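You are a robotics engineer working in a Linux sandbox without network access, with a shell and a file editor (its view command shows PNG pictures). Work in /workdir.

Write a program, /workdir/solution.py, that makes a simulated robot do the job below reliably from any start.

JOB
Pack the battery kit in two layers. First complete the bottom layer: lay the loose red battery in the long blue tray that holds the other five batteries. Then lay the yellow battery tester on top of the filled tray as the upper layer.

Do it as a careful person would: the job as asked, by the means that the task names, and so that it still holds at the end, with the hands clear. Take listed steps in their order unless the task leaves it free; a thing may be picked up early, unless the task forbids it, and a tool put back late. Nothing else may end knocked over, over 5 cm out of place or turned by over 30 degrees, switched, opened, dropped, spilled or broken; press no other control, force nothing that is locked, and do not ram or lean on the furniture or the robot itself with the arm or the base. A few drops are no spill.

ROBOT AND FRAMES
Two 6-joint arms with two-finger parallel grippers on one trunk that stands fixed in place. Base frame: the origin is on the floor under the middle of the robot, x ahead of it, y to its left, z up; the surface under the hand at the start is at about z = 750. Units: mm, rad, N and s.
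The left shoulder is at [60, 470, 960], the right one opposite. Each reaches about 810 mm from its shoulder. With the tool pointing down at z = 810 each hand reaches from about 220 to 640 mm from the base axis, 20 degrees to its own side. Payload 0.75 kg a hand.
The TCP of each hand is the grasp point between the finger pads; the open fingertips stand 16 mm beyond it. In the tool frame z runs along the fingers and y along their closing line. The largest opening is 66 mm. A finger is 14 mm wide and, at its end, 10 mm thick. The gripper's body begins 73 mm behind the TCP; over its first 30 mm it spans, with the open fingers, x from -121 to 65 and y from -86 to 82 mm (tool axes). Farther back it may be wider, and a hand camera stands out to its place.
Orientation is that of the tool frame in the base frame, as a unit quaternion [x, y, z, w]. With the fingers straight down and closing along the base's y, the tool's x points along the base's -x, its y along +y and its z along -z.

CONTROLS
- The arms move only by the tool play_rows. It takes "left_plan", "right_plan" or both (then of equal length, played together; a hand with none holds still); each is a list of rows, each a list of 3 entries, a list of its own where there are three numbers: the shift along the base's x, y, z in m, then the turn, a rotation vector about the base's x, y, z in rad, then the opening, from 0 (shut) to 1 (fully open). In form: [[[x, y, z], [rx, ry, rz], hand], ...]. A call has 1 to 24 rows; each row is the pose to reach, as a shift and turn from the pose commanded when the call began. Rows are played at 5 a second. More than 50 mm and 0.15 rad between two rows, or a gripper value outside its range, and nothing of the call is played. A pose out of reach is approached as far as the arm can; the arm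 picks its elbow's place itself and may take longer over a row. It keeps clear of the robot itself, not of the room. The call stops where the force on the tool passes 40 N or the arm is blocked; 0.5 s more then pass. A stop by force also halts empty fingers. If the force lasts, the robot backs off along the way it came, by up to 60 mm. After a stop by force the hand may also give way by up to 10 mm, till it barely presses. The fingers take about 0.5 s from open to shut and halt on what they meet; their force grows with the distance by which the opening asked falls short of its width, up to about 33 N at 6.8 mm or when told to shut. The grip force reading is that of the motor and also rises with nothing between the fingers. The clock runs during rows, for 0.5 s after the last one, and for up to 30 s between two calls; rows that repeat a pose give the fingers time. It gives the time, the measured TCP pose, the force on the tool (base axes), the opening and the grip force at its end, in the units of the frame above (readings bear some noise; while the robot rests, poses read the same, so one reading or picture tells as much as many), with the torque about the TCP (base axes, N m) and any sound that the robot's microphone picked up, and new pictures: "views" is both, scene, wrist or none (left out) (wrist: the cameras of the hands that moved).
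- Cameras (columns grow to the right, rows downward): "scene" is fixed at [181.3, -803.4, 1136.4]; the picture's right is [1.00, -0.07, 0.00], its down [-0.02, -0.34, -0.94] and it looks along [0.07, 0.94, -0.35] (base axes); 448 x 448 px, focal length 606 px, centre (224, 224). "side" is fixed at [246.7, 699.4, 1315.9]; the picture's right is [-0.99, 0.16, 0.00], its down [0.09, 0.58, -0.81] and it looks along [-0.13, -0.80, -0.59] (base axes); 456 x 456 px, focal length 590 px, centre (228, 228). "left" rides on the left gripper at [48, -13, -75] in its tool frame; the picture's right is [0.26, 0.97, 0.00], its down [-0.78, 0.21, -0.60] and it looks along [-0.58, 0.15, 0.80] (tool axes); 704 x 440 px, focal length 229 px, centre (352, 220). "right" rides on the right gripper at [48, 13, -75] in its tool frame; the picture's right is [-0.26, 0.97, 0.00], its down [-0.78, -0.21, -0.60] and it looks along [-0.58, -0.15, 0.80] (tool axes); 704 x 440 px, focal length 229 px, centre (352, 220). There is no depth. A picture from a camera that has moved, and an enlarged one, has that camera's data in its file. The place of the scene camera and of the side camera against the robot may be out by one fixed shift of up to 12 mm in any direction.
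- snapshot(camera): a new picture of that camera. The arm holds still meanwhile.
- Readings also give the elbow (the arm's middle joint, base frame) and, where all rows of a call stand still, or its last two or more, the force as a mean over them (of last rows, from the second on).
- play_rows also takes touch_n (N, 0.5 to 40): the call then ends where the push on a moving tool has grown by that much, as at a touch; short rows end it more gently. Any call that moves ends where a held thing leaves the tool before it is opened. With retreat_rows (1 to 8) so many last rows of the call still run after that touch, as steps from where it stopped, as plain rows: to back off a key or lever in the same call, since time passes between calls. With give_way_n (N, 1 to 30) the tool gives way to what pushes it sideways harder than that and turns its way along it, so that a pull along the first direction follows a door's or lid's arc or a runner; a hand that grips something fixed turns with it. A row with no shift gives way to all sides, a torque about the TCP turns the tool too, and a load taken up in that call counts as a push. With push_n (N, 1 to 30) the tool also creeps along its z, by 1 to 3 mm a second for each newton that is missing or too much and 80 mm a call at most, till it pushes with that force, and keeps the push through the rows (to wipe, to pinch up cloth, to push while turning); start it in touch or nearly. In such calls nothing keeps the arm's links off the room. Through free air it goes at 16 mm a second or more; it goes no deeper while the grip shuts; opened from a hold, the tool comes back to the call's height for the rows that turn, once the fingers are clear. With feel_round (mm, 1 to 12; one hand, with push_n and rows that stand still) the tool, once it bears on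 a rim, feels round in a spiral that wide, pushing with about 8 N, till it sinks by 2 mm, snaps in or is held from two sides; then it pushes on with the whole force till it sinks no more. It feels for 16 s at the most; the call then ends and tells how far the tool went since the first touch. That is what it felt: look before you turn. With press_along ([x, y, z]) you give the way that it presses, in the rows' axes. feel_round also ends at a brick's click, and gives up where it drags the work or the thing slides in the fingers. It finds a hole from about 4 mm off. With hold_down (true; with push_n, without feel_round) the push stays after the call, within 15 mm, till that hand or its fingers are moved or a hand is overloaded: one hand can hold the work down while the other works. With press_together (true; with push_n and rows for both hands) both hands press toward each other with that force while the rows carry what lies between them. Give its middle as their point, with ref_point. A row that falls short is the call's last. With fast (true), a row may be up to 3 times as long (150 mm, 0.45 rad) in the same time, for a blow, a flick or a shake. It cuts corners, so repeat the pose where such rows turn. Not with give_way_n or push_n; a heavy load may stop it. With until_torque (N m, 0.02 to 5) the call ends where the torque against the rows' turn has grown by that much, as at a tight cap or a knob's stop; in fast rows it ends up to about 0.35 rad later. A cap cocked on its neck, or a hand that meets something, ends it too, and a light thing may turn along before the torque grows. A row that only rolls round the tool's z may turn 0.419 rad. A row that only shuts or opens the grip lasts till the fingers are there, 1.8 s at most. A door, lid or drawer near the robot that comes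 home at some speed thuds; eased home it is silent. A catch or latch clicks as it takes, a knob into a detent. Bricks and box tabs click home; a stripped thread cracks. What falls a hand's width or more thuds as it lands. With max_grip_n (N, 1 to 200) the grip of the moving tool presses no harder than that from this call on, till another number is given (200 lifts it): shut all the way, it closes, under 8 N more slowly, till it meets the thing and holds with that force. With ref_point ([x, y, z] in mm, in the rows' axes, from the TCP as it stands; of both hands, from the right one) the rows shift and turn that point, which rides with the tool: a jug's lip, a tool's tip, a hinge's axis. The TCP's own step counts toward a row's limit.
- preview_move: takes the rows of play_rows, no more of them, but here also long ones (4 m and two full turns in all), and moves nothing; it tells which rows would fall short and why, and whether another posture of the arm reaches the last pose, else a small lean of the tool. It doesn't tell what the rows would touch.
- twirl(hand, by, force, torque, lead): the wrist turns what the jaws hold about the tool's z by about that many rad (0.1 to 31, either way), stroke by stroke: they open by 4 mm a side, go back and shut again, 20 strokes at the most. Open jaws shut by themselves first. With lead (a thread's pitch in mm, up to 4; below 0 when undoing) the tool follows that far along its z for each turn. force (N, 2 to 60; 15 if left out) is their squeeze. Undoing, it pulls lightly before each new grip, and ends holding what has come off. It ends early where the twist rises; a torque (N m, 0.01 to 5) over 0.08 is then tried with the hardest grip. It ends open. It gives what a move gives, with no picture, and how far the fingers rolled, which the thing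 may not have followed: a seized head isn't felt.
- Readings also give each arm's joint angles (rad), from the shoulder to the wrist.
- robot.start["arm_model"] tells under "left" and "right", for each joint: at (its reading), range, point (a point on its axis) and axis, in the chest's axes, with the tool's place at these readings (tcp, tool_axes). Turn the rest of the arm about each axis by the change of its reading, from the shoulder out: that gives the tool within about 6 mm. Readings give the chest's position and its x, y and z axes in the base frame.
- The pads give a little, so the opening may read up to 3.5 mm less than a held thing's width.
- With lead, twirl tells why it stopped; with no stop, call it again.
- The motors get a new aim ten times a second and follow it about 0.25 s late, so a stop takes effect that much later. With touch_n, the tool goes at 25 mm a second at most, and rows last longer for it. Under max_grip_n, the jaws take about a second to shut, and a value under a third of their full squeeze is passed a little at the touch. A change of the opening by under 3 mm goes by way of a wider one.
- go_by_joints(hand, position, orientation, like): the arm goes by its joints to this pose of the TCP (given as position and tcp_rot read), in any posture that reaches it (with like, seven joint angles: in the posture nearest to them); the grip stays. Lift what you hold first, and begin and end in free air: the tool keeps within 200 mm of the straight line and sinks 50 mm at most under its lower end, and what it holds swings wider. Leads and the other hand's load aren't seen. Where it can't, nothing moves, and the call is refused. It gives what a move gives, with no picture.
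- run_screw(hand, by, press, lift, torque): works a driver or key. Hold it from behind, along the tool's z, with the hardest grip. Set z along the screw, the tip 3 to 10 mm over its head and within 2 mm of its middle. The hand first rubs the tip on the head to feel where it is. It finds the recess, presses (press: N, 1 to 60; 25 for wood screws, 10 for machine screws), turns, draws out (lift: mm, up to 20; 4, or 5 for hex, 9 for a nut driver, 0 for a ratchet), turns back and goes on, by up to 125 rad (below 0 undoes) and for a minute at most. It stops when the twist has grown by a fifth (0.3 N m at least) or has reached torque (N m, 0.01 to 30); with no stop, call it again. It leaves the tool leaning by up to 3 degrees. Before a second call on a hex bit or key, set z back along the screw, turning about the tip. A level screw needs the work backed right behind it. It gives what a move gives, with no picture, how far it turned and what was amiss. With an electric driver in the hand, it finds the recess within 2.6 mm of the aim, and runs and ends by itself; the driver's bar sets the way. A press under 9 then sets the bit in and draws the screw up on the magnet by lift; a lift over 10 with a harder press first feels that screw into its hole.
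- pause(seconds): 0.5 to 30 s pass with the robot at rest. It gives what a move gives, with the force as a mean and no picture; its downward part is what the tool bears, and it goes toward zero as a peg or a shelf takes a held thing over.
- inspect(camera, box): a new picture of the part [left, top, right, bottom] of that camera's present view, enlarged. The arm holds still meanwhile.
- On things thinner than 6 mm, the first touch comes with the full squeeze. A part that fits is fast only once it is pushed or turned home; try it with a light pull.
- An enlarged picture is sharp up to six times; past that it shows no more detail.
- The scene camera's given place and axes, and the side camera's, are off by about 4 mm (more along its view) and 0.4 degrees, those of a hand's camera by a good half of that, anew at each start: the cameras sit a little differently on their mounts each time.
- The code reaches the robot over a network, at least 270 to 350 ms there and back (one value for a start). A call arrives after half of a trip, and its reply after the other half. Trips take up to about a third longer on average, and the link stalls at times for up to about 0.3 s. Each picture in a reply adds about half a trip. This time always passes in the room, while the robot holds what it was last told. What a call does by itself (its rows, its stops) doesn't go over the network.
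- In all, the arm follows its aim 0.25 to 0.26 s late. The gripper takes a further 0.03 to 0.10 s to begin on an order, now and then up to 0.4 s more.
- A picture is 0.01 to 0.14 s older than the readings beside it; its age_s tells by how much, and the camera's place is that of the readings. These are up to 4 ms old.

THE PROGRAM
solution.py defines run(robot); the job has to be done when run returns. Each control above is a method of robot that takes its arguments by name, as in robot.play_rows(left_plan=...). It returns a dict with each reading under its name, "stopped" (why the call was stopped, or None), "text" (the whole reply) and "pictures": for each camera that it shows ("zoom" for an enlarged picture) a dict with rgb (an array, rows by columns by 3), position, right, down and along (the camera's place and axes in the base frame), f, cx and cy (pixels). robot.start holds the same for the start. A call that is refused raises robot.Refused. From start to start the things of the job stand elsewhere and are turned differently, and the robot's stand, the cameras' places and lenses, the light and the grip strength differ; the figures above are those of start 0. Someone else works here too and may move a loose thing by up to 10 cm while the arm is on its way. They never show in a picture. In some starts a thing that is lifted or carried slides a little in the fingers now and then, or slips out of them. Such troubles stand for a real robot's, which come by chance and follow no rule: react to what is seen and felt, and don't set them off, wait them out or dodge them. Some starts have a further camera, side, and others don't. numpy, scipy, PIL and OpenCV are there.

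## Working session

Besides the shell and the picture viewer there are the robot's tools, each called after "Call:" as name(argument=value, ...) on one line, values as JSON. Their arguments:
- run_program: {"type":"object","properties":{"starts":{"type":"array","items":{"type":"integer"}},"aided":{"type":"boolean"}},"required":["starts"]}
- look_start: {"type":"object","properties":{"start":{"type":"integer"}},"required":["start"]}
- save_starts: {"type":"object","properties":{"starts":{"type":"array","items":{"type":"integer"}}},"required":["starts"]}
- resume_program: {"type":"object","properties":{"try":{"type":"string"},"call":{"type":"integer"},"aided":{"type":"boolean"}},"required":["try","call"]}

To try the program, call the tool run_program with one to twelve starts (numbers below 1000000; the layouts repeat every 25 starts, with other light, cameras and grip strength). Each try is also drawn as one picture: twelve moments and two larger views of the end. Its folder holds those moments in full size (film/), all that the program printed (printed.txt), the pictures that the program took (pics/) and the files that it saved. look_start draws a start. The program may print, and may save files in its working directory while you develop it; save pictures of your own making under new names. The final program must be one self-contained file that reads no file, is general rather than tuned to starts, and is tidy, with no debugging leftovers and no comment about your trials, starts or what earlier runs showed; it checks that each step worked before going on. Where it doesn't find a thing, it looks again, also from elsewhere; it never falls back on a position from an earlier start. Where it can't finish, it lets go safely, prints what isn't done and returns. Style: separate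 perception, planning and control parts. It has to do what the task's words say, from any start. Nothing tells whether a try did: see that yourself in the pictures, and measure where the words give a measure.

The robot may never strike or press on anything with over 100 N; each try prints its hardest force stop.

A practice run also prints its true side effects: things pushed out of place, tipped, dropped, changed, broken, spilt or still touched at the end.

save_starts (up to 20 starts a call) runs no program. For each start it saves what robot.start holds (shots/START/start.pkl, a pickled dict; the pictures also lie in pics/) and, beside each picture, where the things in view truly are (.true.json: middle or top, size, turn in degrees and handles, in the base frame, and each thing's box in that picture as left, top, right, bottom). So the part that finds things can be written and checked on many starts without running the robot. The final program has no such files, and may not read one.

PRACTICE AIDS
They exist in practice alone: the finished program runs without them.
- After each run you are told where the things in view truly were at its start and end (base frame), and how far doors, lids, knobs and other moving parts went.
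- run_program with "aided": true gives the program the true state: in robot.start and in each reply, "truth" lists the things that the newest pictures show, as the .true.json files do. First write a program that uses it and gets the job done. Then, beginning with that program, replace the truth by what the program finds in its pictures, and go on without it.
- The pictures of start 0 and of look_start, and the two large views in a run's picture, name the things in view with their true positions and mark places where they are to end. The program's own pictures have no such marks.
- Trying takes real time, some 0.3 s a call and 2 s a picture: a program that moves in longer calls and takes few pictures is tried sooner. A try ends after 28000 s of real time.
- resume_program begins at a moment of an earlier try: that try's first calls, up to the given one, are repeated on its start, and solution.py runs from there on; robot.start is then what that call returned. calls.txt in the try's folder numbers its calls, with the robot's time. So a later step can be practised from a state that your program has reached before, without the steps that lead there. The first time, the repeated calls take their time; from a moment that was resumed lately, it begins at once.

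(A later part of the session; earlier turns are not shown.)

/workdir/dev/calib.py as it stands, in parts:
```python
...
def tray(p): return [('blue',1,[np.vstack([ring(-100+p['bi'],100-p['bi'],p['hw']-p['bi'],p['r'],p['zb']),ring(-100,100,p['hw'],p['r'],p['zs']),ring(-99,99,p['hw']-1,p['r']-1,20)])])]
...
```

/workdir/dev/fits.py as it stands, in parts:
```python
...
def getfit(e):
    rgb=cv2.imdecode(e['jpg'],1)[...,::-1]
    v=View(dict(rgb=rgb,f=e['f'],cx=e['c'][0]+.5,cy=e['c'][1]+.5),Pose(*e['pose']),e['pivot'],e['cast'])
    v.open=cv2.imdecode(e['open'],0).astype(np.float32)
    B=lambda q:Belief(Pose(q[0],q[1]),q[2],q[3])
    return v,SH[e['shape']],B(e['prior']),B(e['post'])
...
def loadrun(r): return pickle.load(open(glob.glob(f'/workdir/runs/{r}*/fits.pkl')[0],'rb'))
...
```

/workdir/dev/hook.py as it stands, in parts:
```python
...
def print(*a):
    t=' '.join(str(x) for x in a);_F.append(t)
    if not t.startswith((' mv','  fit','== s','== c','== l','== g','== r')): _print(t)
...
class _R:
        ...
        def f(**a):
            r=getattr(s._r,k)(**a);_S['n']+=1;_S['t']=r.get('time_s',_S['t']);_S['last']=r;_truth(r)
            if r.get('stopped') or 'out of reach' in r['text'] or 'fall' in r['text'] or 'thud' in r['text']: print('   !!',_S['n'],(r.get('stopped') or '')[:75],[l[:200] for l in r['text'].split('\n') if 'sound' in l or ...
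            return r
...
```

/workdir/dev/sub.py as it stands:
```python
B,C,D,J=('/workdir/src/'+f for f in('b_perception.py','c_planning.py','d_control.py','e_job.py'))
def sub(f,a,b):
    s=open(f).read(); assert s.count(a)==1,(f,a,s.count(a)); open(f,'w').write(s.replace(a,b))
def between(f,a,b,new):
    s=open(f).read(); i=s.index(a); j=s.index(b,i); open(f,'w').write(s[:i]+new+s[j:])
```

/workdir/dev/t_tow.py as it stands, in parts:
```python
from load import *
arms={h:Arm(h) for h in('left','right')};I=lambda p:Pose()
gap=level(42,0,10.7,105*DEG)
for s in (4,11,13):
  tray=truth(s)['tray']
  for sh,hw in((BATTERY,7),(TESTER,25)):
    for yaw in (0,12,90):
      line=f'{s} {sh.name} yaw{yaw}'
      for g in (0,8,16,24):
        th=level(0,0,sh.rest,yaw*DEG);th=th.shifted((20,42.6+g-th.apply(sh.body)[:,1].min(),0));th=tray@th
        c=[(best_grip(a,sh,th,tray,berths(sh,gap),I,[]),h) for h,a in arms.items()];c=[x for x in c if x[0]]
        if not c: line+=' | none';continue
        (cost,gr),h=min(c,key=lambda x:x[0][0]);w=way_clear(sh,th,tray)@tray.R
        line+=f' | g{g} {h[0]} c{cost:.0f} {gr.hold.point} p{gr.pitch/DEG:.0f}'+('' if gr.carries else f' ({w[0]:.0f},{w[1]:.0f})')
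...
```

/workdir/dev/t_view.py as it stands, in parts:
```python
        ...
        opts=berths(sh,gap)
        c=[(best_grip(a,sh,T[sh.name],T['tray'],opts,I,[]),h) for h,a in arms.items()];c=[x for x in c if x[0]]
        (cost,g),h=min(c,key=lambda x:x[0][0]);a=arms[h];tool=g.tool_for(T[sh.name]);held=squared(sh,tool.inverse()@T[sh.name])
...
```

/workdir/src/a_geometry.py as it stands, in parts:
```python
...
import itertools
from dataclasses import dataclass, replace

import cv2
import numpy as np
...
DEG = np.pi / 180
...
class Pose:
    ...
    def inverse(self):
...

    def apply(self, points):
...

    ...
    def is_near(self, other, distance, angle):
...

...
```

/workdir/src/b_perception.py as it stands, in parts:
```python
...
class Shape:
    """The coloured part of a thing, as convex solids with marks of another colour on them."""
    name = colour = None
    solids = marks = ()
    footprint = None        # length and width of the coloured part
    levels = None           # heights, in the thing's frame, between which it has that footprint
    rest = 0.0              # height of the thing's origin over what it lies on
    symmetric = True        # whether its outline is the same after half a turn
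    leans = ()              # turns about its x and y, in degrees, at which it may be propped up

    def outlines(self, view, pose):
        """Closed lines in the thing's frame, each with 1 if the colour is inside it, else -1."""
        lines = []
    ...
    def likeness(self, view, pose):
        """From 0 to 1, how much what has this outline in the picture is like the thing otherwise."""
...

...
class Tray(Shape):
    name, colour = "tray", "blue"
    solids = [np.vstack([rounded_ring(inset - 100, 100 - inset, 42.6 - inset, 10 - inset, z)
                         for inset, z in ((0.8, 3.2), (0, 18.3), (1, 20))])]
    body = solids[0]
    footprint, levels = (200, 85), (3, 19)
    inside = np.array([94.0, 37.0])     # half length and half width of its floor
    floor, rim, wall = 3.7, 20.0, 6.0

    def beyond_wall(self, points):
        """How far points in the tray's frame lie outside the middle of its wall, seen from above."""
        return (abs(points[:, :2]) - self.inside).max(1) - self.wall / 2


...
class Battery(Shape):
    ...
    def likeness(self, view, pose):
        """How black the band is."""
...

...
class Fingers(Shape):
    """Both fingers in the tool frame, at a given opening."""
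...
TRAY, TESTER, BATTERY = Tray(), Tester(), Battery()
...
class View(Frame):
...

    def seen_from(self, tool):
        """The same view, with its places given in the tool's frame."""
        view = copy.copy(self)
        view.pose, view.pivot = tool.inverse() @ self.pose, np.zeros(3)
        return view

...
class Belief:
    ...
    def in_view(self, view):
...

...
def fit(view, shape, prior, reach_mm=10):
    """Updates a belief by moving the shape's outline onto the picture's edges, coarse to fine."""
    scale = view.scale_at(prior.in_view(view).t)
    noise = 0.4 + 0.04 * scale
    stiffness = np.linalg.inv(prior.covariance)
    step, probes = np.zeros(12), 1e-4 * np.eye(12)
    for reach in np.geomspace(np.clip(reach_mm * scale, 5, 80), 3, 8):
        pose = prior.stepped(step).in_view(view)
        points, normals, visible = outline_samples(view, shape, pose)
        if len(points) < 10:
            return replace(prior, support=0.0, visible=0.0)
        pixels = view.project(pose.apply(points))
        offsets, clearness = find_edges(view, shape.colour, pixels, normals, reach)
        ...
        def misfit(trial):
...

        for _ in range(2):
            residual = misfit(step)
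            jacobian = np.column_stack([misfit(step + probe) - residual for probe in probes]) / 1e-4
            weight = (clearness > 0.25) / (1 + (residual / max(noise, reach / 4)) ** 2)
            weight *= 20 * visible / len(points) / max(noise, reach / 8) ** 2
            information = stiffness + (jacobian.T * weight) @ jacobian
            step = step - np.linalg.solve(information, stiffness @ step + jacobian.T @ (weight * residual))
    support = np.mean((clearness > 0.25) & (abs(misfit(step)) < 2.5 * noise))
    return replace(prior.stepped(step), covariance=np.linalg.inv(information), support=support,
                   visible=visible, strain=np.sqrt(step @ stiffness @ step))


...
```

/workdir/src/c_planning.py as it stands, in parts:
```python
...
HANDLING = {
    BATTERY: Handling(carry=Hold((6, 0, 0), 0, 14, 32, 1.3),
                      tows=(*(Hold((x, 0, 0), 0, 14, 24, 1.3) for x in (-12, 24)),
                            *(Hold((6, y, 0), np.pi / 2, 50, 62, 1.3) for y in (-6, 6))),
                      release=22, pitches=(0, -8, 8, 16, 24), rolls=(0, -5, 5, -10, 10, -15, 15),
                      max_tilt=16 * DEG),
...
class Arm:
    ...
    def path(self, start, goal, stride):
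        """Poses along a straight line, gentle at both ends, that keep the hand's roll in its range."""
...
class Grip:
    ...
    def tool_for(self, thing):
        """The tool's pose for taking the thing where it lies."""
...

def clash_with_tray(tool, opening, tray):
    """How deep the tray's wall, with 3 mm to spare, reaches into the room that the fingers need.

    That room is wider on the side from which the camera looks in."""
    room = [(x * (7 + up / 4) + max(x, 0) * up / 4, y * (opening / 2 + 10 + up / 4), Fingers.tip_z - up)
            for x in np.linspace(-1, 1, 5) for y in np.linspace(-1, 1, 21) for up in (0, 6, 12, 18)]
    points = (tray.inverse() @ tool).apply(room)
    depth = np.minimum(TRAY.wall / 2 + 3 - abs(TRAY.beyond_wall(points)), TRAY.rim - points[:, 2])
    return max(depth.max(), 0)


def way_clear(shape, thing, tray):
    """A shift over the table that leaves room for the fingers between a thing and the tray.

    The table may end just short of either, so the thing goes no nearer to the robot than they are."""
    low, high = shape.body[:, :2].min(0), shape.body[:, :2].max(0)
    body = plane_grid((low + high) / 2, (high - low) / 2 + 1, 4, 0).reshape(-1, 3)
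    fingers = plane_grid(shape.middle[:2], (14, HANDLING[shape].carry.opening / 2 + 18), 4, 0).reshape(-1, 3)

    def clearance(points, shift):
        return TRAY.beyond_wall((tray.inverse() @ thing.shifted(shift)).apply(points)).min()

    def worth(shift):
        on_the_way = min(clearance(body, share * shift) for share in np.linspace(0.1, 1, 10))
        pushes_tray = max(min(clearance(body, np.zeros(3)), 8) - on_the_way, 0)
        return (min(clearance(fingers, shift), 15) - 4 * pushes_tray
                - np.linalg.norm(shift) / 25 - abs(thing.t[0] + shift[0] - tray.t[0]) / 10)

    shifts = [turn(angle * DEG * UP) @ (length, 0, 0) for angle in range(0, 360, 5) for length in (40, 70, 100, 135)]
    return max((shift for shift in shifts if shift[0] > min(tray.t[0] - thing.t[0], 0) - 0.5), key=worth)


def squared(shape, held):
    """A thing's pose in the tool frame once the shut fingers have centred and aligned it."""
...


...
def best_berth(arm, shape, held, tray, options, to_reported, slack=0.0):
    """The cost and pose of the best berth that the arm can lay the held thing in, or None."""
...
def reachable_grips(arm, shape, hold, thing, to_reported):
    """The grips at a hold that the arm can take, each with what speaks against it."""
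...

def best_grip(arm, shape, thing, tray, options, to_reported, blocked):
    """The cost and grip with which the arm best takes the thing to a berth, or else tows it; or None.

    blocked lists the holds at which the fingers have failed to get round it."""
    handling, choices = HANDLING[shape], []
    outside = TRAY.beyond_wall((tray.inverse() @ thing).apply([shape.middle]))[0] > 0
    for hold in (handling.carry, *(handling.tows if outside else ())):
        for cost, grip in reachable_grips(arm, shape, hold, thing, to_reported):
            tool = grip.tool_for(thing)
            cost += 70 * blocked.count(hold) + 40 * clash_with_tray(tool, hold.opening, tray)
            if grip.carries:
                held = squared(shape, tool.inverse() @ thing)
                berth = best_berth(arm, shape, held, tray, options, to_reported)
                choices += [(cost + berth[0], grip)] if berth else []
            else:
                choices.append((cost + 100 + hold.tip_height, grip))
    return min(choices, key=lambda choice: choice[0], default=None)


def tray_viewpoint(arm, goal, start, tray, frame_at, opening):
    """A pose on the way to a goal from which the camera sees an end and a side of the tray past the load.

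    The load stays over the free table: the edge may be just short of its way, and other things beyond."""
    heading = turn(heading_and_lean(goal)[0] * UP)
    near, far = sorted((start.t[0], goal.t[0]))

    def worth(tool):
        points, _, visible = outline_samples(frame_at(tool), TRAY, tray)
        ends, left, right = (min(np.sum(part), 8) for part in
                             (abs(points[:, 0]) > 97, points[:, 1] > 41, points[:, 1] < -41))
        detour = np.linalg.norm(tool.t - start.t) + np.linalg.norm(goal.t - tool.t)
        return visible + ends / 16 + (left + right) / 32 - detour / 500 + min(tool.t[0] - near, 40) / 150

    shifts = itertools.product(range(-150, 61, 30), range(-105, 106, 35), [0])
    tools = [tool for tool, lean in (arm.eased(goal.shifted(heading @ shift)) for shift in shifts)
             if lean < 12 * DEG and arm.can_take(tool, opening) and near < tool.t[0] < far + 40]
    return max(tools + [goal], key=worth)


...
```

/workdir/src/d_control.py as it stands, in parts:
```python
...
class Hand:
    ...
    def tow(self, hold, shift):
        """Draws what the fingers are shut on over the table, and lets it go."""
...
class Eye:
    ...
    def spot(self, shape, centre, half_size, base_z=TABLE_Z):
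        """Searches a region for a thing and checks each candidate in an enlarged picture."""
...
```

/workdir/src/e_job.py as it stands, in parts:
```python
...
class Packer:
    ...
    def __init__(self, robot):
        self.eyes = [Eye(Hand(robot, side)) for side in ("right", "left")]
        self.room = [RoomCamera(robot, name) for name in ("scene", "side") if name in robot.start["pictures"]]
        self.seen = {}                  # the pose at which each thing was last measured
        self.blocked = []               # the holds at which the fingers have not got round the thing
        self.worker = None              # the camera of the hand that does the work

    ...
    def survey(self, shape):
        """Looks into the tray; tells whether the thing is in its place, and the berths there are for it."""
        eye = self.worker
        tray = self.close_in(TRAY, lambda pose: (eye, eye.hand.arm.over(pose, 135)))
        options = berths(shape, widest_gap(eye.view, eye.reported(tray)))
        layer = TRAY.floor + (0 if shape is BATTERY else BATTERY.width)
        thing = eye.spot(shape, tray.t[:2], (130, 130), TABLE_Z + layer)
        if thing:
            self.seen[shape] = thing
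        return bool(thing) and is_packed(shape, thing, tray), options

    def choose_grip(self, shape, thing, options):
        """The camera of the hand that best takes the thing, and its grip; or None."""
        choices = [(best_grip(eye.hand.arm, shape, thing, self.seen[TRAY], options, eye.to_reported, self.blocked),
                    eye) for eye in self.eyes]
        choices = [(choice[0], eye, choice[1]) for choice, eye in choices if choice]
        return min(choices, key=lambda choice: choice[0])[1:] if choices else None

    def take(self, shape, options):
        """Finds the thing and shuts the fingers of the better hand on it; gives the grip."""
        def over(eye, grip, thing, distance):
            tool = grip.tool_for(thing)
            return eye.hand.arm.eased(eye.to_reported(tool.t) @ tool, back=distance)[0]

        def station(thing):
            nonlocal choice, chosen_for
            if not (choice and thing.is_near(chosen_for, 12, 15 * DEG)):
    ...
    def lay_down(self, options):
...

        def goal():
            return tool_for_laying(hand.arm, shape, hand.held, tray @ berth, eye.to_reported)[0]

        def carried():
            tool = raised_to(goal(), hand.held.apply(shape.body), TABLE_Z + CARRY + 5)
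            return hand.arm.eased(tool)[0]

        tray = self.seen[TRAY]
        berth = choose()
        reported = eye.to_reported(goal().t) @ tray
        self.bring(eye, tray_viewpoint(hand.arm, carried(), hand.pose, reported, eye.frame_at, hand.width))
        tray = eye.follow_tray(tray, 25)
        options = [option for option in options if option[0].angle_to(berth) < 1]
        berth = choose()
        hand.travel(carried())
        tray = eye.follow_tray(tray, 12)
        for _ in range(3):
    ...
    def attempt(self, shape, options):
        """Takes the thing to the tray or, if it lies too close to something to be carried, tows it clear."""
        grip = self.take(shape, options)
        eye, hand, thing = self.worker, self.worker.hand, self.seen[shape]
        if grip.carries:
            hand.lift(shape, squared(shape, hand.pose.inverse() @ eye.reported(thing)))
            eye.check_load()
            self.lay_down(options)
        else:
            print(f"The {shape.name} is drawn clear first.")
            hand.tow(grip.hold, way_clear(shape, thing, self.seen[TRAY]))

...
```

```bash
cd /workdir && f(){ sed 's/ w \[.*//; s/rot \[[^]]*\]//; s/  */ /g' | cut -c1-150; }; sed -n '/packed tester False/,$p' runs/011_start9/log.txt | grep -v 'survey\|sup 0.[0-3]' | f | head -50; grep -c 'tray' runs/011_start9/log.txt
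```

```text
== packed tester False [22.5 73. 0.8] 2 [ 0.9 -0.7]
== choose_grip tester -> ('right', (26, 0, 24), 0, 0, 0) 
 mv c147 t280.7 l [ 290. 380. 1000.] err [ 2.1 -5.9 25.8] F [10.5, -4.7, 3.6] w 65.4 
 mv c148 t285.6 r [318.1 -38.6 887.1] err [-2.6 -1.4 -1. ] F [-9.3, -17.2, -2.3] w 65.9 
 fit#97 c150 tester z2.3 sup 0.99 lk 1.0 vis 0.84 str 0.6 t [308.1 -70.9 750. ] yaw 89.5 tilt [-0. -0.] dz 1.2
 fit#98 c150 tester z2.3 sup 0.49 lk 1.0 vis 0.79 str 1.7 t [308.4 -76. 750. ] yaw -90.4 tilt [-0.1 0. ] dz 0.9
== choose_grip tester -> ('left', (42, 0, 14), 1.0, -5, -4) 
 mv c151 t293.1 r [ 290. -380. 1000.] err [2. 4.1 1.9] F [10.8, 5.9, 1.6] w 65.9 
 mv c153 t299.0 l [304.2 -34.8 871.7] err [-0.1 7.4 -2.5] F [-12.0, 26.6, -1.5] w 65.4 
 fit#99 c155 tester z2.6 sup 0.97 lk 1.0 vis 1.00 str 2.4 t [315.1 -66.2 750.1] yaw 87.1 tilt [ 0.1 -0.1] dz -2.5
 fit#100 c155 tester z2.6 sup 0.56 lk 1.0 vis 1.00 str 2.6 t [316.1 -72.6 750.1] yaw -93.0 tilt [-0.2 0. ] dz -1.5
 mv c156 t303.3 l [314.1 -30.3 832.3] err [-1.1 -1.5 -0.8] F [-13.1, 28.6, -0.5] w 61.8 
 fit#101 c157 tester z2.1 sup 0.97 lk 1.0 vis 1.00 str 0.5 t [315. -66.3 750.1] yaw 87.3 tilt [ 0.1 -0. ] dz -2.9
 mv c158 t306.5 l [316.4 -25.4 802.9] err [-1.4 -3.4 3.3] F [-1.6, -0.5, 4.7] w 61.8 
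 mv c159 t308.6 l [316.4 -25.4 802.9] err [-1. 0. -3.4] F [4.8, -10.7, 3.9] w 61.8 
 fit#102 c160 tester z1.8 sup 0.94 lk 1.0 vis 1.00 str 0.3 t [315.1 -66.6 750. ] yaw 87.2 tilt [ 0. -0.] dz -2.8
 mv c161 t312.2 l [316.4 -25.7 777.7] err [-0.2 -0.6 3. ] F [-1.3, 1.6, 4.4] w 61.8 T
 mv c162 t314.3 l [316.4 -25.9 777.7] err [-0.2 -0.3 0.1] F [0.3, -2.4, 5.3] w 61.8 T
== lower -> 0.1 61.8
== shut_on -> 61.5
Starting over: the fingers did not get round the tester.
 mv c165 t325.4 l [316.9 -25.8 872.4] err [ -1.5 5.6 -25.8] F [-0.5, 0.0, -7.5] w 61.5 
 mv c167 t331.9 l [369.4 -49.6 876.5] err [ 2.3 -2.6 1.7] F [6.2, -8.8, -3.6] w 61.5 
 fit#103 c170 tray z2.1 sup 0.65 lk 1.0 vis 0.91 str 3.3 t [392.5 -87.8 749.9] yaw 85.7 tilt [-0.1 0.1] dz 4.8
 mv c172 t341.1 l [ 290. 380. 1000.] err [ 4.3 -4.7 26. ] F [11.6, -5.7, 2.8] w 66.3 
 fit#104 c174 tray z3.3 sup 0.56 lk 1.0 vis 0.71 str 1.5 t [ 382. -102.7 750. ] yaw 89.3 tilt [ 0.1 -0. ] dz 8.7
 mv c175 t344.4 l [ 290. 380. 1000.] err [-2.3 1.5 4.1] F [4.5, -1.4, 7.6] w 66.3 
 fit#105 c178 tray z6.7 sup 0.91 lk 1.0 vis 1.00 str 0.8 t [ 377.6 -103.3 750. ] yaw 89.8 tilt [0. 0.1] dz -0.8
 mv c180 t352.2 l [354.1 -61. 876. ] err [ -0.7 5.2 -10.2] F [-10.7, 21.0, -0.2] w 66.3 
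 fit#106 c182 tray z1.9 sup 0.65 lk 1.0 vis 0.89 str 4.1 t [396.7 -87.7 749.9] yaw 84.3 tilt [-0.2 0.1] dz 4.2
 fit#107 c184 tray z7.5 sup 0.69 lk 1.0 vis 1.00 str 0.6 t [ 375. -110.9 750. ] yaw 89.4 tilt [-0. -0.1] dz 0.5
 mv c186 t360.6 l [ 290. 380. 1000.] err [ 1.2 -7.4 5.4] F [11.4, -6.2, 1.7] w 66.3 
 mv c187 t365.5 r [ 330. -330. 1000.] err [-1.3 -1.1 0.7] F [-10.7, -5.5, -5.9] w 65.9 
 fit#108 c189 tray z4.1 sup 0.91 lk 1.0 vis 1.00 str 0.5 t [ 378.5 -101.4 750. ] yaw 89.3 tilt [-0. 0.] dz -0.6
 mv c190 t371.7 r [ 290. -380. 1000.] err [ 2.7 3. -2. ] F [11.5, 4.8, 1.7] w 65.9 
 mv c192 t377.6 l [355.2 -59.5 876.2] err [-2.2 9. -5.3] F [-9.3, 16.9, 1.4] w 66.3 
 fit#109 c194 tray z2.0 sup 0.64 lk 1.0 vis 0.92 str 4.1 t [396.7 -87.3 749.9] yaw 84.4 tilt [-0.2 0.1] dz 4.7
 mv c196 t385.2 l [ 330. 330. 1000.] err [ 1.8 -6.9 1.1] F [6.5, -5.5, -0.9] w 66.3 
 fit#110 c198 tray z6.0 sup 0.90 lk 1.0 vis 1.00 str 1.5 t [ 361.7 -101.6 750. ] yaw 87.1 tilt [-0.2 -0. ] dz 3.1
 mv c200 t392.7 l [340.7 -61.8 877.2] err [-1.6 4.2 -0.9] F [-10.4, 21.8, -1.0] w 66.3 
 fit#111 c202 tray z2.3 sup 0.62 lk 1.0 vis 0.84 str 2.5 t [401.6 -84.6 750. ] yaw 83.0 tilt [-0.1 0.1] dz 2.4
 mv c204 t399.9 l [ 290. 380. 1000.] err [ 1.8 -6.5 5. ] F [10.7, -6.6, 1.9] w 66.3 
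 mv c205 t402.7 r [ 400. -280. 1000.] err [-2.8 -3.4 1.1] F [-9.5, -7.2, -3.2] w 65.9 
 fit#112 c207 tray z3.0 sup 0.93 lk 1.0 vis 0.72 str 0.3 t [379.1 -99.8 750. ] yaw 89.5 tilt [ 0. -0.] dz -0.2
 mv c208 t407.0 r [ 290. -380. 1000.] err [ 3.6 3.9 -0.3] F [11.2, 6.1, 2.3] w 65.9 
 mv c210 t412.9 l [355.9 -58.3 876.3] err [-0.4 7.2 -3.6] F [-10.2, 20.0, 0.1] w 66.3 
 fit#113 c212 tray z2.0 sup 0.64 lk 1.0 vis 0.92 str 1.7 t [396.6 -86.6 750. ] yaw 84.6 tilt [-0.1 0. ] dz 5.0
 mv c213 t418.4 l [ 400. 280. 1000.] err [ 0.4 -7.2 -5.8] F [12.6, -7.3, 0.4] w 66.3 
 mv c215 t422.1 l [ 290. 380. 1000.] err [-0.2 1.1 8.7] F [12.1, -5.8, 3.7] w 66.3 
 mv c216 t425.5 r [ 340. -150. 1000.] err [-2.9 -4.5 -0.4] F [-10.3, -12.9, -6.3] w 65.9 
72
```

```bash
cd /workdir/dev && python3 fits.py 011_start9:94,102,103,104,106,107; grep -n 'fit#9[0-6]' ../runs/011_start9/log.txt | cut -c1-170
```

```text
177:  fit#90 c131 tester z1.0 sup 0.85 lk 1.0 vis 0.81 str 0.7 t [ 3.5  0.5 22.3] yaw -0.3 tilt [-14.9   0.5] dz -0.0 w [0. 0.]
178:  fit#91 c131 tray z1.0 sup 0.97 lk 1.0 vis 0.29 str 1.0 t [384.7 -98.5 750. ] yaw 86.6 tilt [-0.  0.] dz -1.6 w [-1.8 -2.7]
181:  fit#92 c134 tester z1.0 sup 0.88 lk 1.0 vis 0.80 str 0.7 t [ 3.6  0.4 22.2] yaw -0.3 tilt [-14.9   0.5] dz 0.0 w [ 0. -0.]
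182:  fit#93 c134 tray z1.0 sup 1.00 lk 1.0 vis 0.23 str 0.2 t [385.  -98.3 750. ] yaw 86.7 tilt [-0.  0.] dz -1.4 w [-1.8 -2.7]
189:  fit#94 c143 tray z2.1 sup 0.73 lk 1.0 vis 0.96 str 2.0 t [393.5 -90.  749.9] yaw 86.0 tilt [-0.1  0.1] dz 2.9 w [-0.7 -4.2]
191:  fit#95 c145 tester z2.1 sup 0.98 lk 1.0 vis 0.61 str 2.8 t [322.2 -62.5 750.8] yaw 87.6 tilt [ 0.9 -0.6] dz 3.0 w [-1.  -3.9]
192:  fit#96 c145 tester z2.1 sup 0.27 lk 1.0 vis 0.42 str 0.7 t [317.2 -66.7 768.4] yaw -94.0 tilt [-0.2  0.3] dz 2.9 w [-0.8 -4.1]
```

View /workdir/pics/a.png

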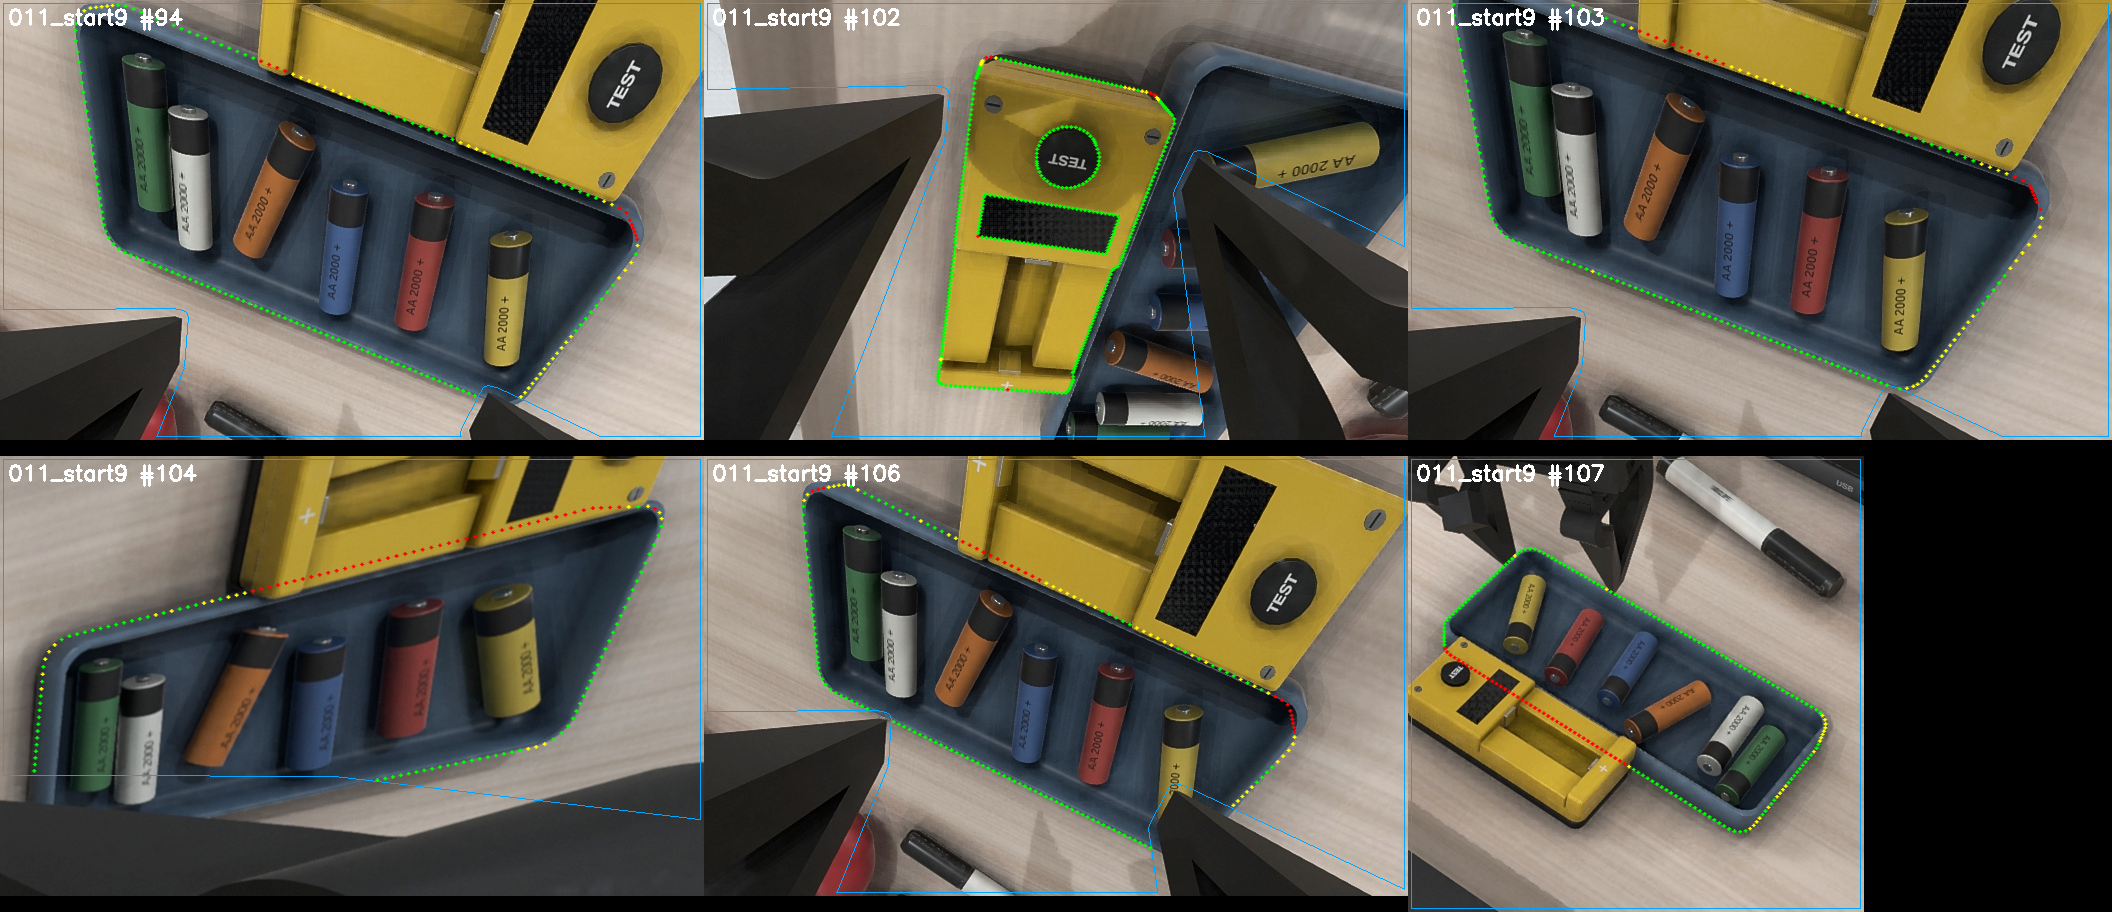

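```bash
cd /workdir/dev && python3 - <<'E'
from sub import *
sub(B,'''    name = colour = None
''','''    name = colour = None
    covered_by = None       # the colour of what may lie over its outline
''')
sub(B,'''    name, colour = "tray", "blue"
''','''    name, colour, covered_by = "tray", "blue", "yellow"
''')
sub(B,'''    def seen_from(self, tool):''','''    def without(self, colour, margin):
        """The same view, with what has that colour taken as hiding things, out to a margin in pixels."""
        view = copy.copy(self)
        patches = cv2.blur(self.colours[colour], (3, 3)) > 0.5
        view.open = self.open * (cv2.distanceTransform(np.uint8(~patches), cv2.DIST_L2, 3) > margin)
        return view

    def seen_from(self, tool):''')
sub(B,'''    noise = 0.4 + 0.04 * scale
''','''    view = view.without(shape.covered_by, 2 + 2 * scale) if shape.covered_by else view
    noise = 0.4 + 0.04 * scale
''')
between(C,'def clash_with_tray','def way_clear','''def hindrance(grip, thing, blocked):
    """What speaks against a grip on a thing at a pose in the tray's frame.

    The tray's wall may reach into the room that the fingers, and the camera's view of them, need.
    blocked lists the holds at which the fingers have failed to get round the thing."""
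    room = [(x * (7 + up / 4) + max(x, 0) * up / 4, y * (grip.hold.opening / 2 + 10 + up / 4), Fingers.tip_z - up)
            for x in np.linspace(-1, 1, 5) for y in np.linspace(-1, 1, 21) for up in (0, 6, 12, 18)]
    points = grip.tool_for(thing).apply(room)
    depth = np.minimum(TRAY.wall / 2 + 3 - abs(TRAY.beyond_wall(points)), TRAY.rim - points[:, 2])
    cost = 40 * max(depth.max(), 0) + 70 * blocked.count(grip.hold)
    if grip.carries:
        return cost
    outside = TRAY.beyond_wall(thing.apply([grip.shape.middle]))[0] > 0
    return cost + 100 + grip.hold.tip_height if outside else np.inf


''')
between(C,'def best_grip','def tray_viewpoint','''def best_grip(arm, shape, thing, tray, options, to_reported, extra_cost):
    """The cost and grip with which the arm best takes the thing to a berth, or else tows it; or None."""
    handling, choices = HANDLING[shape], []
    for hold in (handling.carry, *handling.tows):
        for cost, grip in reachable_grips(arm, shape, hold, thing, to_reported):
            if grip.carries:
                held = squared(shape, grip.tool_for(thing).inverse() @ thing)
                berth = best_berth(arm, shape, held, tray, options, to_reported)
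                cost += berth[0] if berth else np.inf
            choices.append((cost + extra_cost(grip), grip))
    return min((choice for choice in choices if choice[0] < np.inf), key=lambda choice: choice[0], default=None)


''')
sub(J,'''        self.blocked = [] ''','''        self.surveyed = None            # the pose at which the last look into the tray showed the thing
        self.blocked = [] ''')
sub(J,'''        thing = eye.spot(shape, tray.t[:2], (130, 130)''','''        thing = self.surveyed = eye.spot(shape, tray.t[:2], (130, 130)''')
between(J,'    def choose_grip','    def take(','''    def by_tray(self, thing):
        """The thing's pose in the tray's frame; from one picture of both, unless it has moved since."""
        unmoved = self.surveyed and thing.is_near(self.surveyed, 25, 15 * DEG)
        return self.seen[TRAY].inverse() @ (self.surveyed if unmoved else thing)

    def choose_grip(self, shape, thing, options):
        """The camera of the hand that best takes the thing, and its grip; or None."""
        extra_cost = partial(hindrance, thing=self.by_tray(thing), blocked=self.blocked)
        choices = [(best_grip(eye.hand.arm, shape, thing, self.seen[TRAY], options, eye.to_reported, extra_cost), eye)
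                   for eye in self.eyes]
        choices = [(choice[0], eye, choice[1]) for choice, eye in choices if choice]
        return min(choices, key=lambda choice: choice[0])[1:] if choices else None

''')
sub(J,'''            hand.tow(grip.hold, way_clear(shape, thing, self.seen[TRAY]))''','''            tray = self.seen[TRAY]
            hand.tow(grip.hold, way_clear(shape, tray @ self.by_tray(thing), tray))''')
sub('/workdir/src/a_geometry.py','from dataclasses import dataclass, replace\n','from dataclasses import dataclass, replace\nfrom functools import partial\n')
E
sed -i "s/T\['tray'\],opts,I,\[\])/T['tray'],opts,I,partial(hindrance,thing=T['tray'].inverse()@T[sh.name],blocked=[]))/" t_plan.py t_view.py
sed -i "s/berths(sh,gap),I,\[\])/berths(sh,gap),I,partial(hindrance,thing=tray.inverse()@th,blocked=[]))/" t_tow.py
python3 t_plan.py | grep -c TOW; python3 t_tow.py | grep '^13'
cat > t_refit.py <<'E'
from fits import *
import sys
for r in sys.argv[2:]:
    out=[]
    for k,e in enumerate(loadrun(r)):
        if e['shape']!=sys.argv[1] or e['support']<.45: continue
        v,sh,p,b=getfit(e);f=fit(v,sh,p,e['reach']);out.append((k,e['support'],f.support,f.visible,np.linalg.norm(f.pose.t-b.pose.t)))
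    o=np.array(out);print(r,len(o),'support before',np.percentile(o[:,1],[0,10,50]),'after',np.percentile(o[:,2],[0,10,50]),'min visible',o[:,3].min(),'shift',np.percentile(o[:,4],[50,90,100]))
    print('   low:',[(int(x[0]),round(x[1],2),round(x[2],2)) for x in o.tolist() if x[2]<.8])
E
python3 t_refit.py tray 011_start9 011_start14 008_start3 007_start6 008_start7 008_start18 007_start1
```

```text
0
13 battery yaw0 | g0 r c102 (6, 6, 0) p8 (100,7) | g8 r c102 (6, 6, 0) p0 (100,-2) | g16 r c102 (6, -6, 0) p0 (100,-2) | g24 l c31 (6, 0, 0) p0
13 battery yaw12 | g0 l c159 (6, 6, 0) p8 (100,7) | g8 r c101 (6, 6, 0) p0 (100,7) | g16 l c101 (24, 0, 0) p8 (100,-2) | g24 r c1 (6, 0, 0) p-8
13 battery yaw90 | g0 r c0 (6, 0, 0) p0 | g8 r c0 (6, 0, 0) p0 | g16 r c0 (6, 0, 0) p0 | g24 r c0 (6, 0, 0) p0
13 tester yaw0 | g0 r c121 (26, 0, 24) p0 (135,9) | g8 r c121 (26, 0, 24) p0 (135,9) | g16 r c121 (26, 0, 24) p0 (135,-2) | g24 r c16 (0, 0, 14) p0
13 tester yaw12 | g0 l c121 (26, 0, 24) p5 (100,7) | g8 l c106 (42, 0, 14) p0 (100,7) | g16 r c0 (0, 0, 14) p0 | g24 r c0 (0, 0, 14) p0
13 tester yaw90 | g0 r c0 (0, 0, 14) p0 | g8 r c0 (0, 0, 14) p0 | g16 r c0 (0, 0, 14) p0 | g24 r c0 (0, 0, 14) p0
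011_start9 61 support before [0.53 0.62 0.73] after [0.78 0.85 0.91] min visible 0.2209302325577602 shift [ 2.6  14.67 30.17]
   low: [(4, 0.84, 0.78)]
011_start14 22 support before [0.94 0.95 0.97] after [0.95 0.96 0.98] min visible 0.10499999999981142 shift [0.05 0.09 0.41]
   low: []
008_start3 22 support before [0.81 0.89 0.98] after [0.88 0.91 0.98] min visible 0.1299999999997667 shift [0.08 0.22 0.31]
   low: []
007_start6 26 support before [0.94 0.96 0.99] after [0.89 0.96 0.99] min visible 0.13499999999975634 shift [0.05 0.13 0.92]
   low: []
008_start7 11 support before [0.75 0.92 0.97] after [0.65 0.87 0.95] min visible 0.05499999999990073 shift [0.14 0.38 7.25]
   low: [(56, 0.98, 0.65)]
008_start18 12 support before [0.71 0.73 0.92] after [0.71 0.76 0.93] min visible 0.10999999999980231 shift [0.11 2.64 4.76]
   low: [(81, 0.71, 0.76), (85, 0.72, 0.71), (89, 0.85, 0.8)]
007_start1 13 support before [0.91 0.93 0.98] after [0.92 0.93 0.96] min visible 0.14499999999973828 shift [0.04 0.19 0.38]
   low: []
```

```bash
cd /workdir/dev && python3 fits.py 008_start18:81,85,89 011_start9:4
```

```text
(no output)
```

View /workdir/pics/a.png

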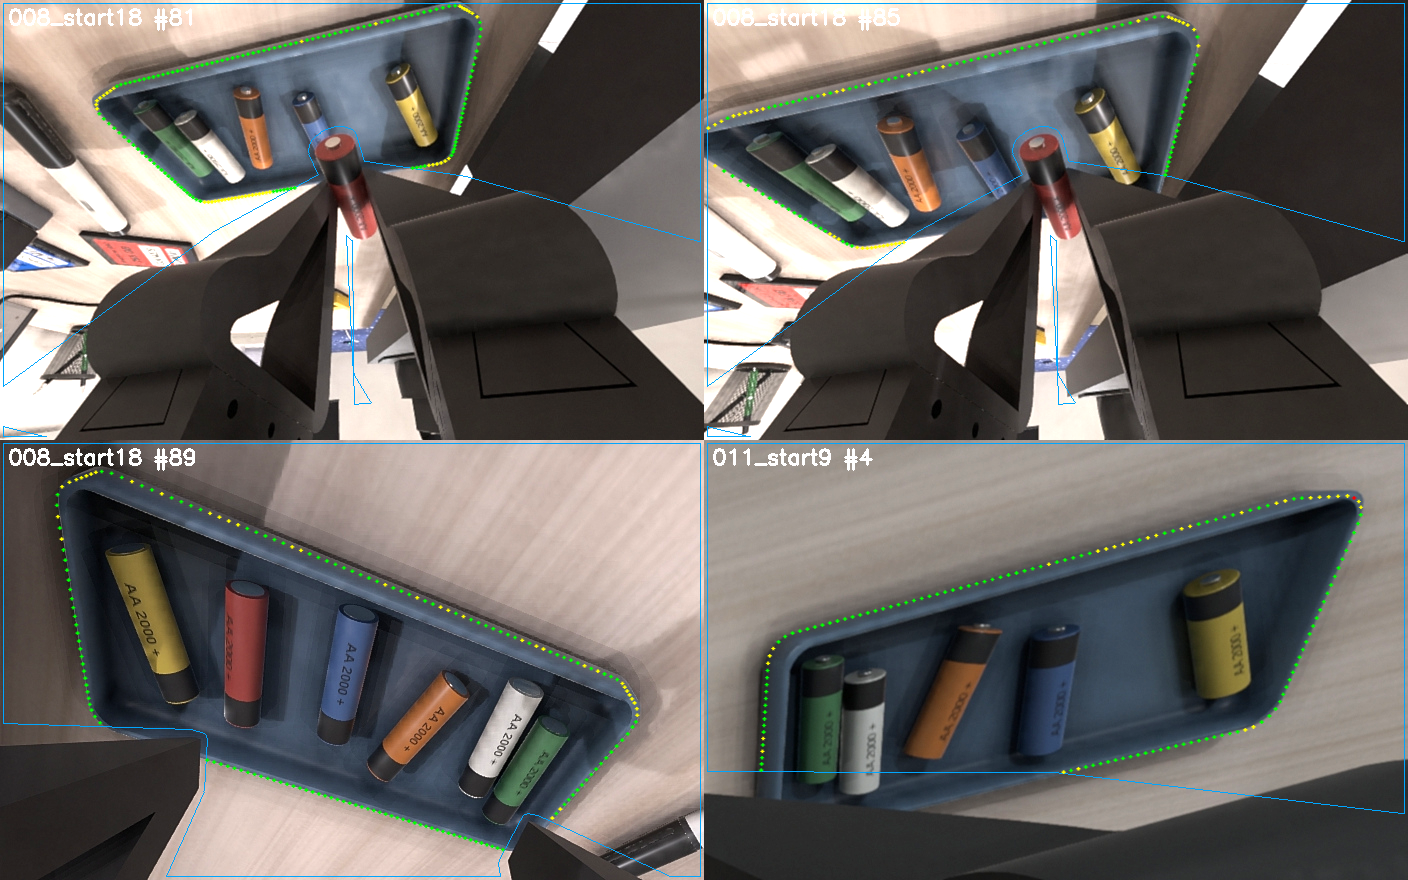

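```bash
cd /workdir/dev && python3 - <<'E'
from sub import *
sub(B,'(abs(misfit(step)) < 2.5 * noise))','(abs(misfit(step)) < 0.6 + 2.5 * noise))')
E
cat > t_dist.py <<'E'
from fits import *
from multiprocessing import Pool
import os
runs=[os.path.basename(r) for r in sorted(glob.glob('../runs/*')) if os.path.exists(r+'/fits.pkl') and os.path.basename(r)>='006']
def job(r):
    cv2.setNumThreads(1)
    out=[];L=loadrun(r);seen=set()
    for k,e in enumerate(L[:420]):
        if e['shape']=='fingers' or e['prior'][0][2]<700: continue
        v,sh,p,b=getfit(e);f=fit(v,sh,p,e['reach'])
        out.append((r,k,e['shape'],hash(e['jpg'].tobytes()),f.support,sh.likeness(v,f.in_view(v)),f.visible,f.strain,*f.pose.t,e['f']))
    return out
with Pool(4) as P: R=sum(P.map(job,runs),[])
pickle.dump(R,open('dist.pkl','wb'))
for sh in('tray','tester','battery'):
    best={}
    for x in R:
        if x[2]==sh and x[5]>.2 and x[6]>.25 and x[7]<5 and x[4]>best.get((x[0],x[3]),(0,)*5)[4]: best[x[0],x[3]]=x
    s=np.array([x[4] for x in best.values()]);print(sh,np.histogram(s,np.arange(0,1.06,.05))[0])
    print([(x[0][2:],x[1],round(float(x[4]),2),round(float(x[5]),1),int(x[8]),int(x[9])) for x in best.values() if .5<x[4]<.8])
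E
nproc; OMP_NUM_THREADS=1 timeout 550 python3 t_dist.py
```

```text
2
tray [  1   3   1   3   1   1   0   0   1   0   0   0   1   4   1   1   1  10  23  98 140]
[('6_start0', 5, 0.64, 1.0, 299, -55), ('6_start0', 8, 0.68, 1.0, 321, -64), ('6_start0', 11, 0.65, 1.0, 390, -30), ('6_start0', 12, 0.71, 1.0, 279, -77), ('8_start7', 56, 0.66, 1.0, 421, -102), ('9_start14', 5, 0.79, 1.0, 281, 45), ('9_start14', 6, 0.65, 1.0, 336, 3)]
tester [  4   1   2   1   0   0   0   7   3   0   0   2   1   3   0   1   1   8  31 126   5]
[('7_start6', 95, 0.7, 1.0, 384, -46), ('7_start6', 114, 0.69, 1.0, 388, -49), ('7_start6', 132, 0.68, 1.0, 389, -49), ('8_start3', 164, 0.63, 1.0, 271, -59), ('8_start3', 181, 0.59, 1.0, 274, -58), ('0_start13', 252, 0.6, 1.0, 445, 144), ('1_start14', 68, 0.77, 1.0, 226, 250)]
battery [  0   5   3   6   1   5   4   6  10  12  10   4   0   0   1   1  11  36  41 105   8]
[('7_start2', 7, 0.73, 0.4, 271, -241), ('8_start18', 66, 0.79, 0.5, 215, -200), ('9_start4', 46, 0.52, 0.6, 236, 37), ('9_start4', 70, 0.53, 0.6, 236, 37), ('9_start4', 114, 0.52, 0.5, 562, 50), ('9_start4', 122, 0.53, 0.5, 560, 57), ('9_start4', 178, 0.54, 0.6, 235, 36), ('9_start4', 229, 0.53, 0.5, 562, 49), ('9_start4', 238, 0.52, 0.5, 540, 41), ('9_start4', 369, 0.52, 0.7, 533, 74), ('0_start11', 81, 0.57, 0.7, 578, 76), ('0_start11', 209, 0.52, 0.7, 570, 77), ('0_start11', 291, 0.53, 0.3, 598, 119), ('0_start11', 346, 0.57, 0.7, 578, 76), ('1_start16', 39, 0.56, 0.6, 579, 153), ('1_start16', 41, 0.57, 0.6, 571, 116)]
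```

```bash
cd /workdir/dev && python3 fits.py 008_start3:164,181 011_start14:68,70 007_start6:95 009_start14:5; grep 'fit#\(6[6-9]\|7[0-9]\) ' ../runs/011_start14/log.txt | cut -c1-150;  grep 'fit#\(16[2-9]\|17[0-2]\) ' ../runs/008_start3/log.txt | cut -c1-150
```

```text
  fit#66 c113 tester z5.6 sup 0.71 lk 1.0 vis 0.31 str 0.5 t [224.5 252.9 753. ] yaw -160.5 tilt [ 0.4 -1.3] dz 0.6 w [-2.1  0.8]
  fit#67 c113 tester z5.6 sup 0.32 lk 1.0 vis 0.63 str 0.5 t [225.9 249.1 753.3] yaw 19.4 tilt [ -0.6 -21.2] dz 0.5 w [-1.7  0.9]
  fit#68 c113 tester z5.6 sup 0.77 lk 1.0 vis 0.31 str 0.5 t [226.  251.  755.2] yaw -160.9 tilt [ 1.1 17.3] dz -0.2 w [-1.8  0.7]
  fit#69 c113 tester z5.6 sup 0.35 lk 1.0 vis 0.66 str 0.6 t [223.2 261.2 756.9] yaw 19.5 tilt [ 0.  17.6] dz -0.9 w [-1.6  0.6]
  fit#70 c113 tester z5.6 sup 0.71 lk 1.0 vis 0.31 str 0.4 t [223.9 256.9 755. ] yaw -160.5 tilt [  0.1 -18.9] dz -0.1 w [-1.8  0.8]
  fit#71 c113 tester z5.6 sup 0.29 lk 1.0 vis 0.59 str 2.1 t [219.8 246.1 746.8] yaw 20.0 tilt [1.4 2.2] dz 3.1 w [-2.6  0.3]
  fit#72 c113 tester z5.6 sup 0.46 lk 1.0 vis 0.28 str 1.6 t [220.4 250.  750.6] yaw -159.9 tilt [-2.  1.] dz 1.6 w [-1.9  0.1]
  fit#73 c113 tester z5.6 sup 0.29 lk 1.0 vis 0.66 str 1.3 t [221.  253.1 752.9] yaw 16.7 tilt [-11.7  -8.8] dz 0.7 w [-1.3  1. ]
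  fit#74 c113 tester z5.6 sup 0.70 lk 1.0 vis 0.31 str 1.6 t [221.3 252.1 753.8] yaw -160.6 tilt [ 1.5 -1.1] dz 0.3 w [-2.2  1.5]
  fit#75 c116 tester z2.5 sup 0.86 lk 1.0 vis 1.00 str 0.3 t [269.8 264.5 750. ] yaw 18.7 tilt [-0. -0.] dz 0.1 w [-0.9  1.2]
  fit#76 c116 tester z2.5 sup 0.48 lk 1.0 vis 1.00 str 0.8 t [271.9 265.4 750. ] yaw -161.2 tilt [-0. -0.] dz 2.4 w [-0.8  1.3]
  fit#77 c116 tester z2.5 sup 0.86 lk 1.0 vis 1.00 str 0.3 t [269.7 264.4 749.8] yaw 18.7 tilt [-0.1 -0. ] dz -0.1 w [-0.9  1.2]
  fit#78 c116 tester z2.5 sup 0.47 lk 1.0 vis 1.00 str 0.4 t [271.8 265.  747.5] yaw -161.2 tilt [-0. -0.] dz 0.1 w [-1.   1.4]
  fit#79 c116 tester z2.5 sup 0.86 lk 1.0 vis 1.00 str 0.7 t [269.7 264.5 750.7] yaw 18.7 tilt [-0.1  0. ] dz 0.7 w [-0.8  1.2]
  fit#162 c233 tester z2.6 sup 0.43 lk 1.0 vis 0.43 str 0.9 t [271.6 -62.9 773.2] yaw 79.6 tilt [11.7  2.5] dz -0.2 w [2.9 2.4]
  fit#163 c233 tester z2.6 sup 0.07 lk 1.0 vis 0.56 str 0.9 t [273.1 -65.3 773.3] yaw -96.8 tilt [-12.8  -4.5] dz -0.2 w [2.9 2.4]
  fit#164 c233 tester z2.6 sup 0.68 lk 1.0 vis 0.42 str 1.3 t [272.1 -58.8 768. ] yaw 80.8 tilt [-16.2   2.5] dz -0.2 w [2.9 2.4]
  fit#165 c233 tester z2.6 sup 0.06 lk 1.0 vis 0.57 str 0.7 t [276.  -71.5 775.9] yaw -93.3 tilt [ 9.6 -2.9] dz -0.2 w [2.9 2.4]
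  fit#166 c236 tester z2.2 sup 1.00 lk 1.0 vis 1.00 str 0.9 t [278.6 -44.6 750. ] yaw 79.7 tilt [-0.  0.] dz -0.4 w [3.1 2.1]
  fit#167 c236 tester z2.2 sup 0.58 lk 1.0 vis 1.00 str 0.9 t [277.4 -48.2 750. ] yaw -100.2 tilt [-0.1 -0. ] dz 0.3 w [1.4 2.7]
  fit#168 c238 tester z1.8 sup 0.99 lk 1.0 vis 1.00 str 0.6 t [279.1 -45.  750. ] yaw 80.0 tilt [0. 0.] dz -0.7 w [3.  1.8]
  fit#169 c241 tester z1.5 sup 0.99 lk 1.0 vis 1.00 str 0.5 t [278.9 -45.3 750. ] yaw 80.2 tilt [0.1 0. ] dz -0.7 w [2.8 1.6]
  fit#170 c249 tray z2.3 sup 0.92 lk 1.0 vis 0.84 str 0.3 t [355.2 -89.2 750. ] yaw 77.9 tilt [-0. -0.] dz -0.1 w [3.1 1.3]
  fit#171 c251 tester z2.6 sup 0.50 lk 1.0 vis 0.46 str 1.2 t [274.4 -60.1 762.8] yaw 79.9 tilt [-0.   0.3] dz -0.0 w [3.1 1.1]
  fit#172 c251 tester z2.6 sup 0.37 lk 1.0 vis 0.57 str 0.8 t [273.2 -66.7 769.4] yaw -100.2 tilt [ 0.  -0.1] dz -0.1 w [3.1 1.2]
```

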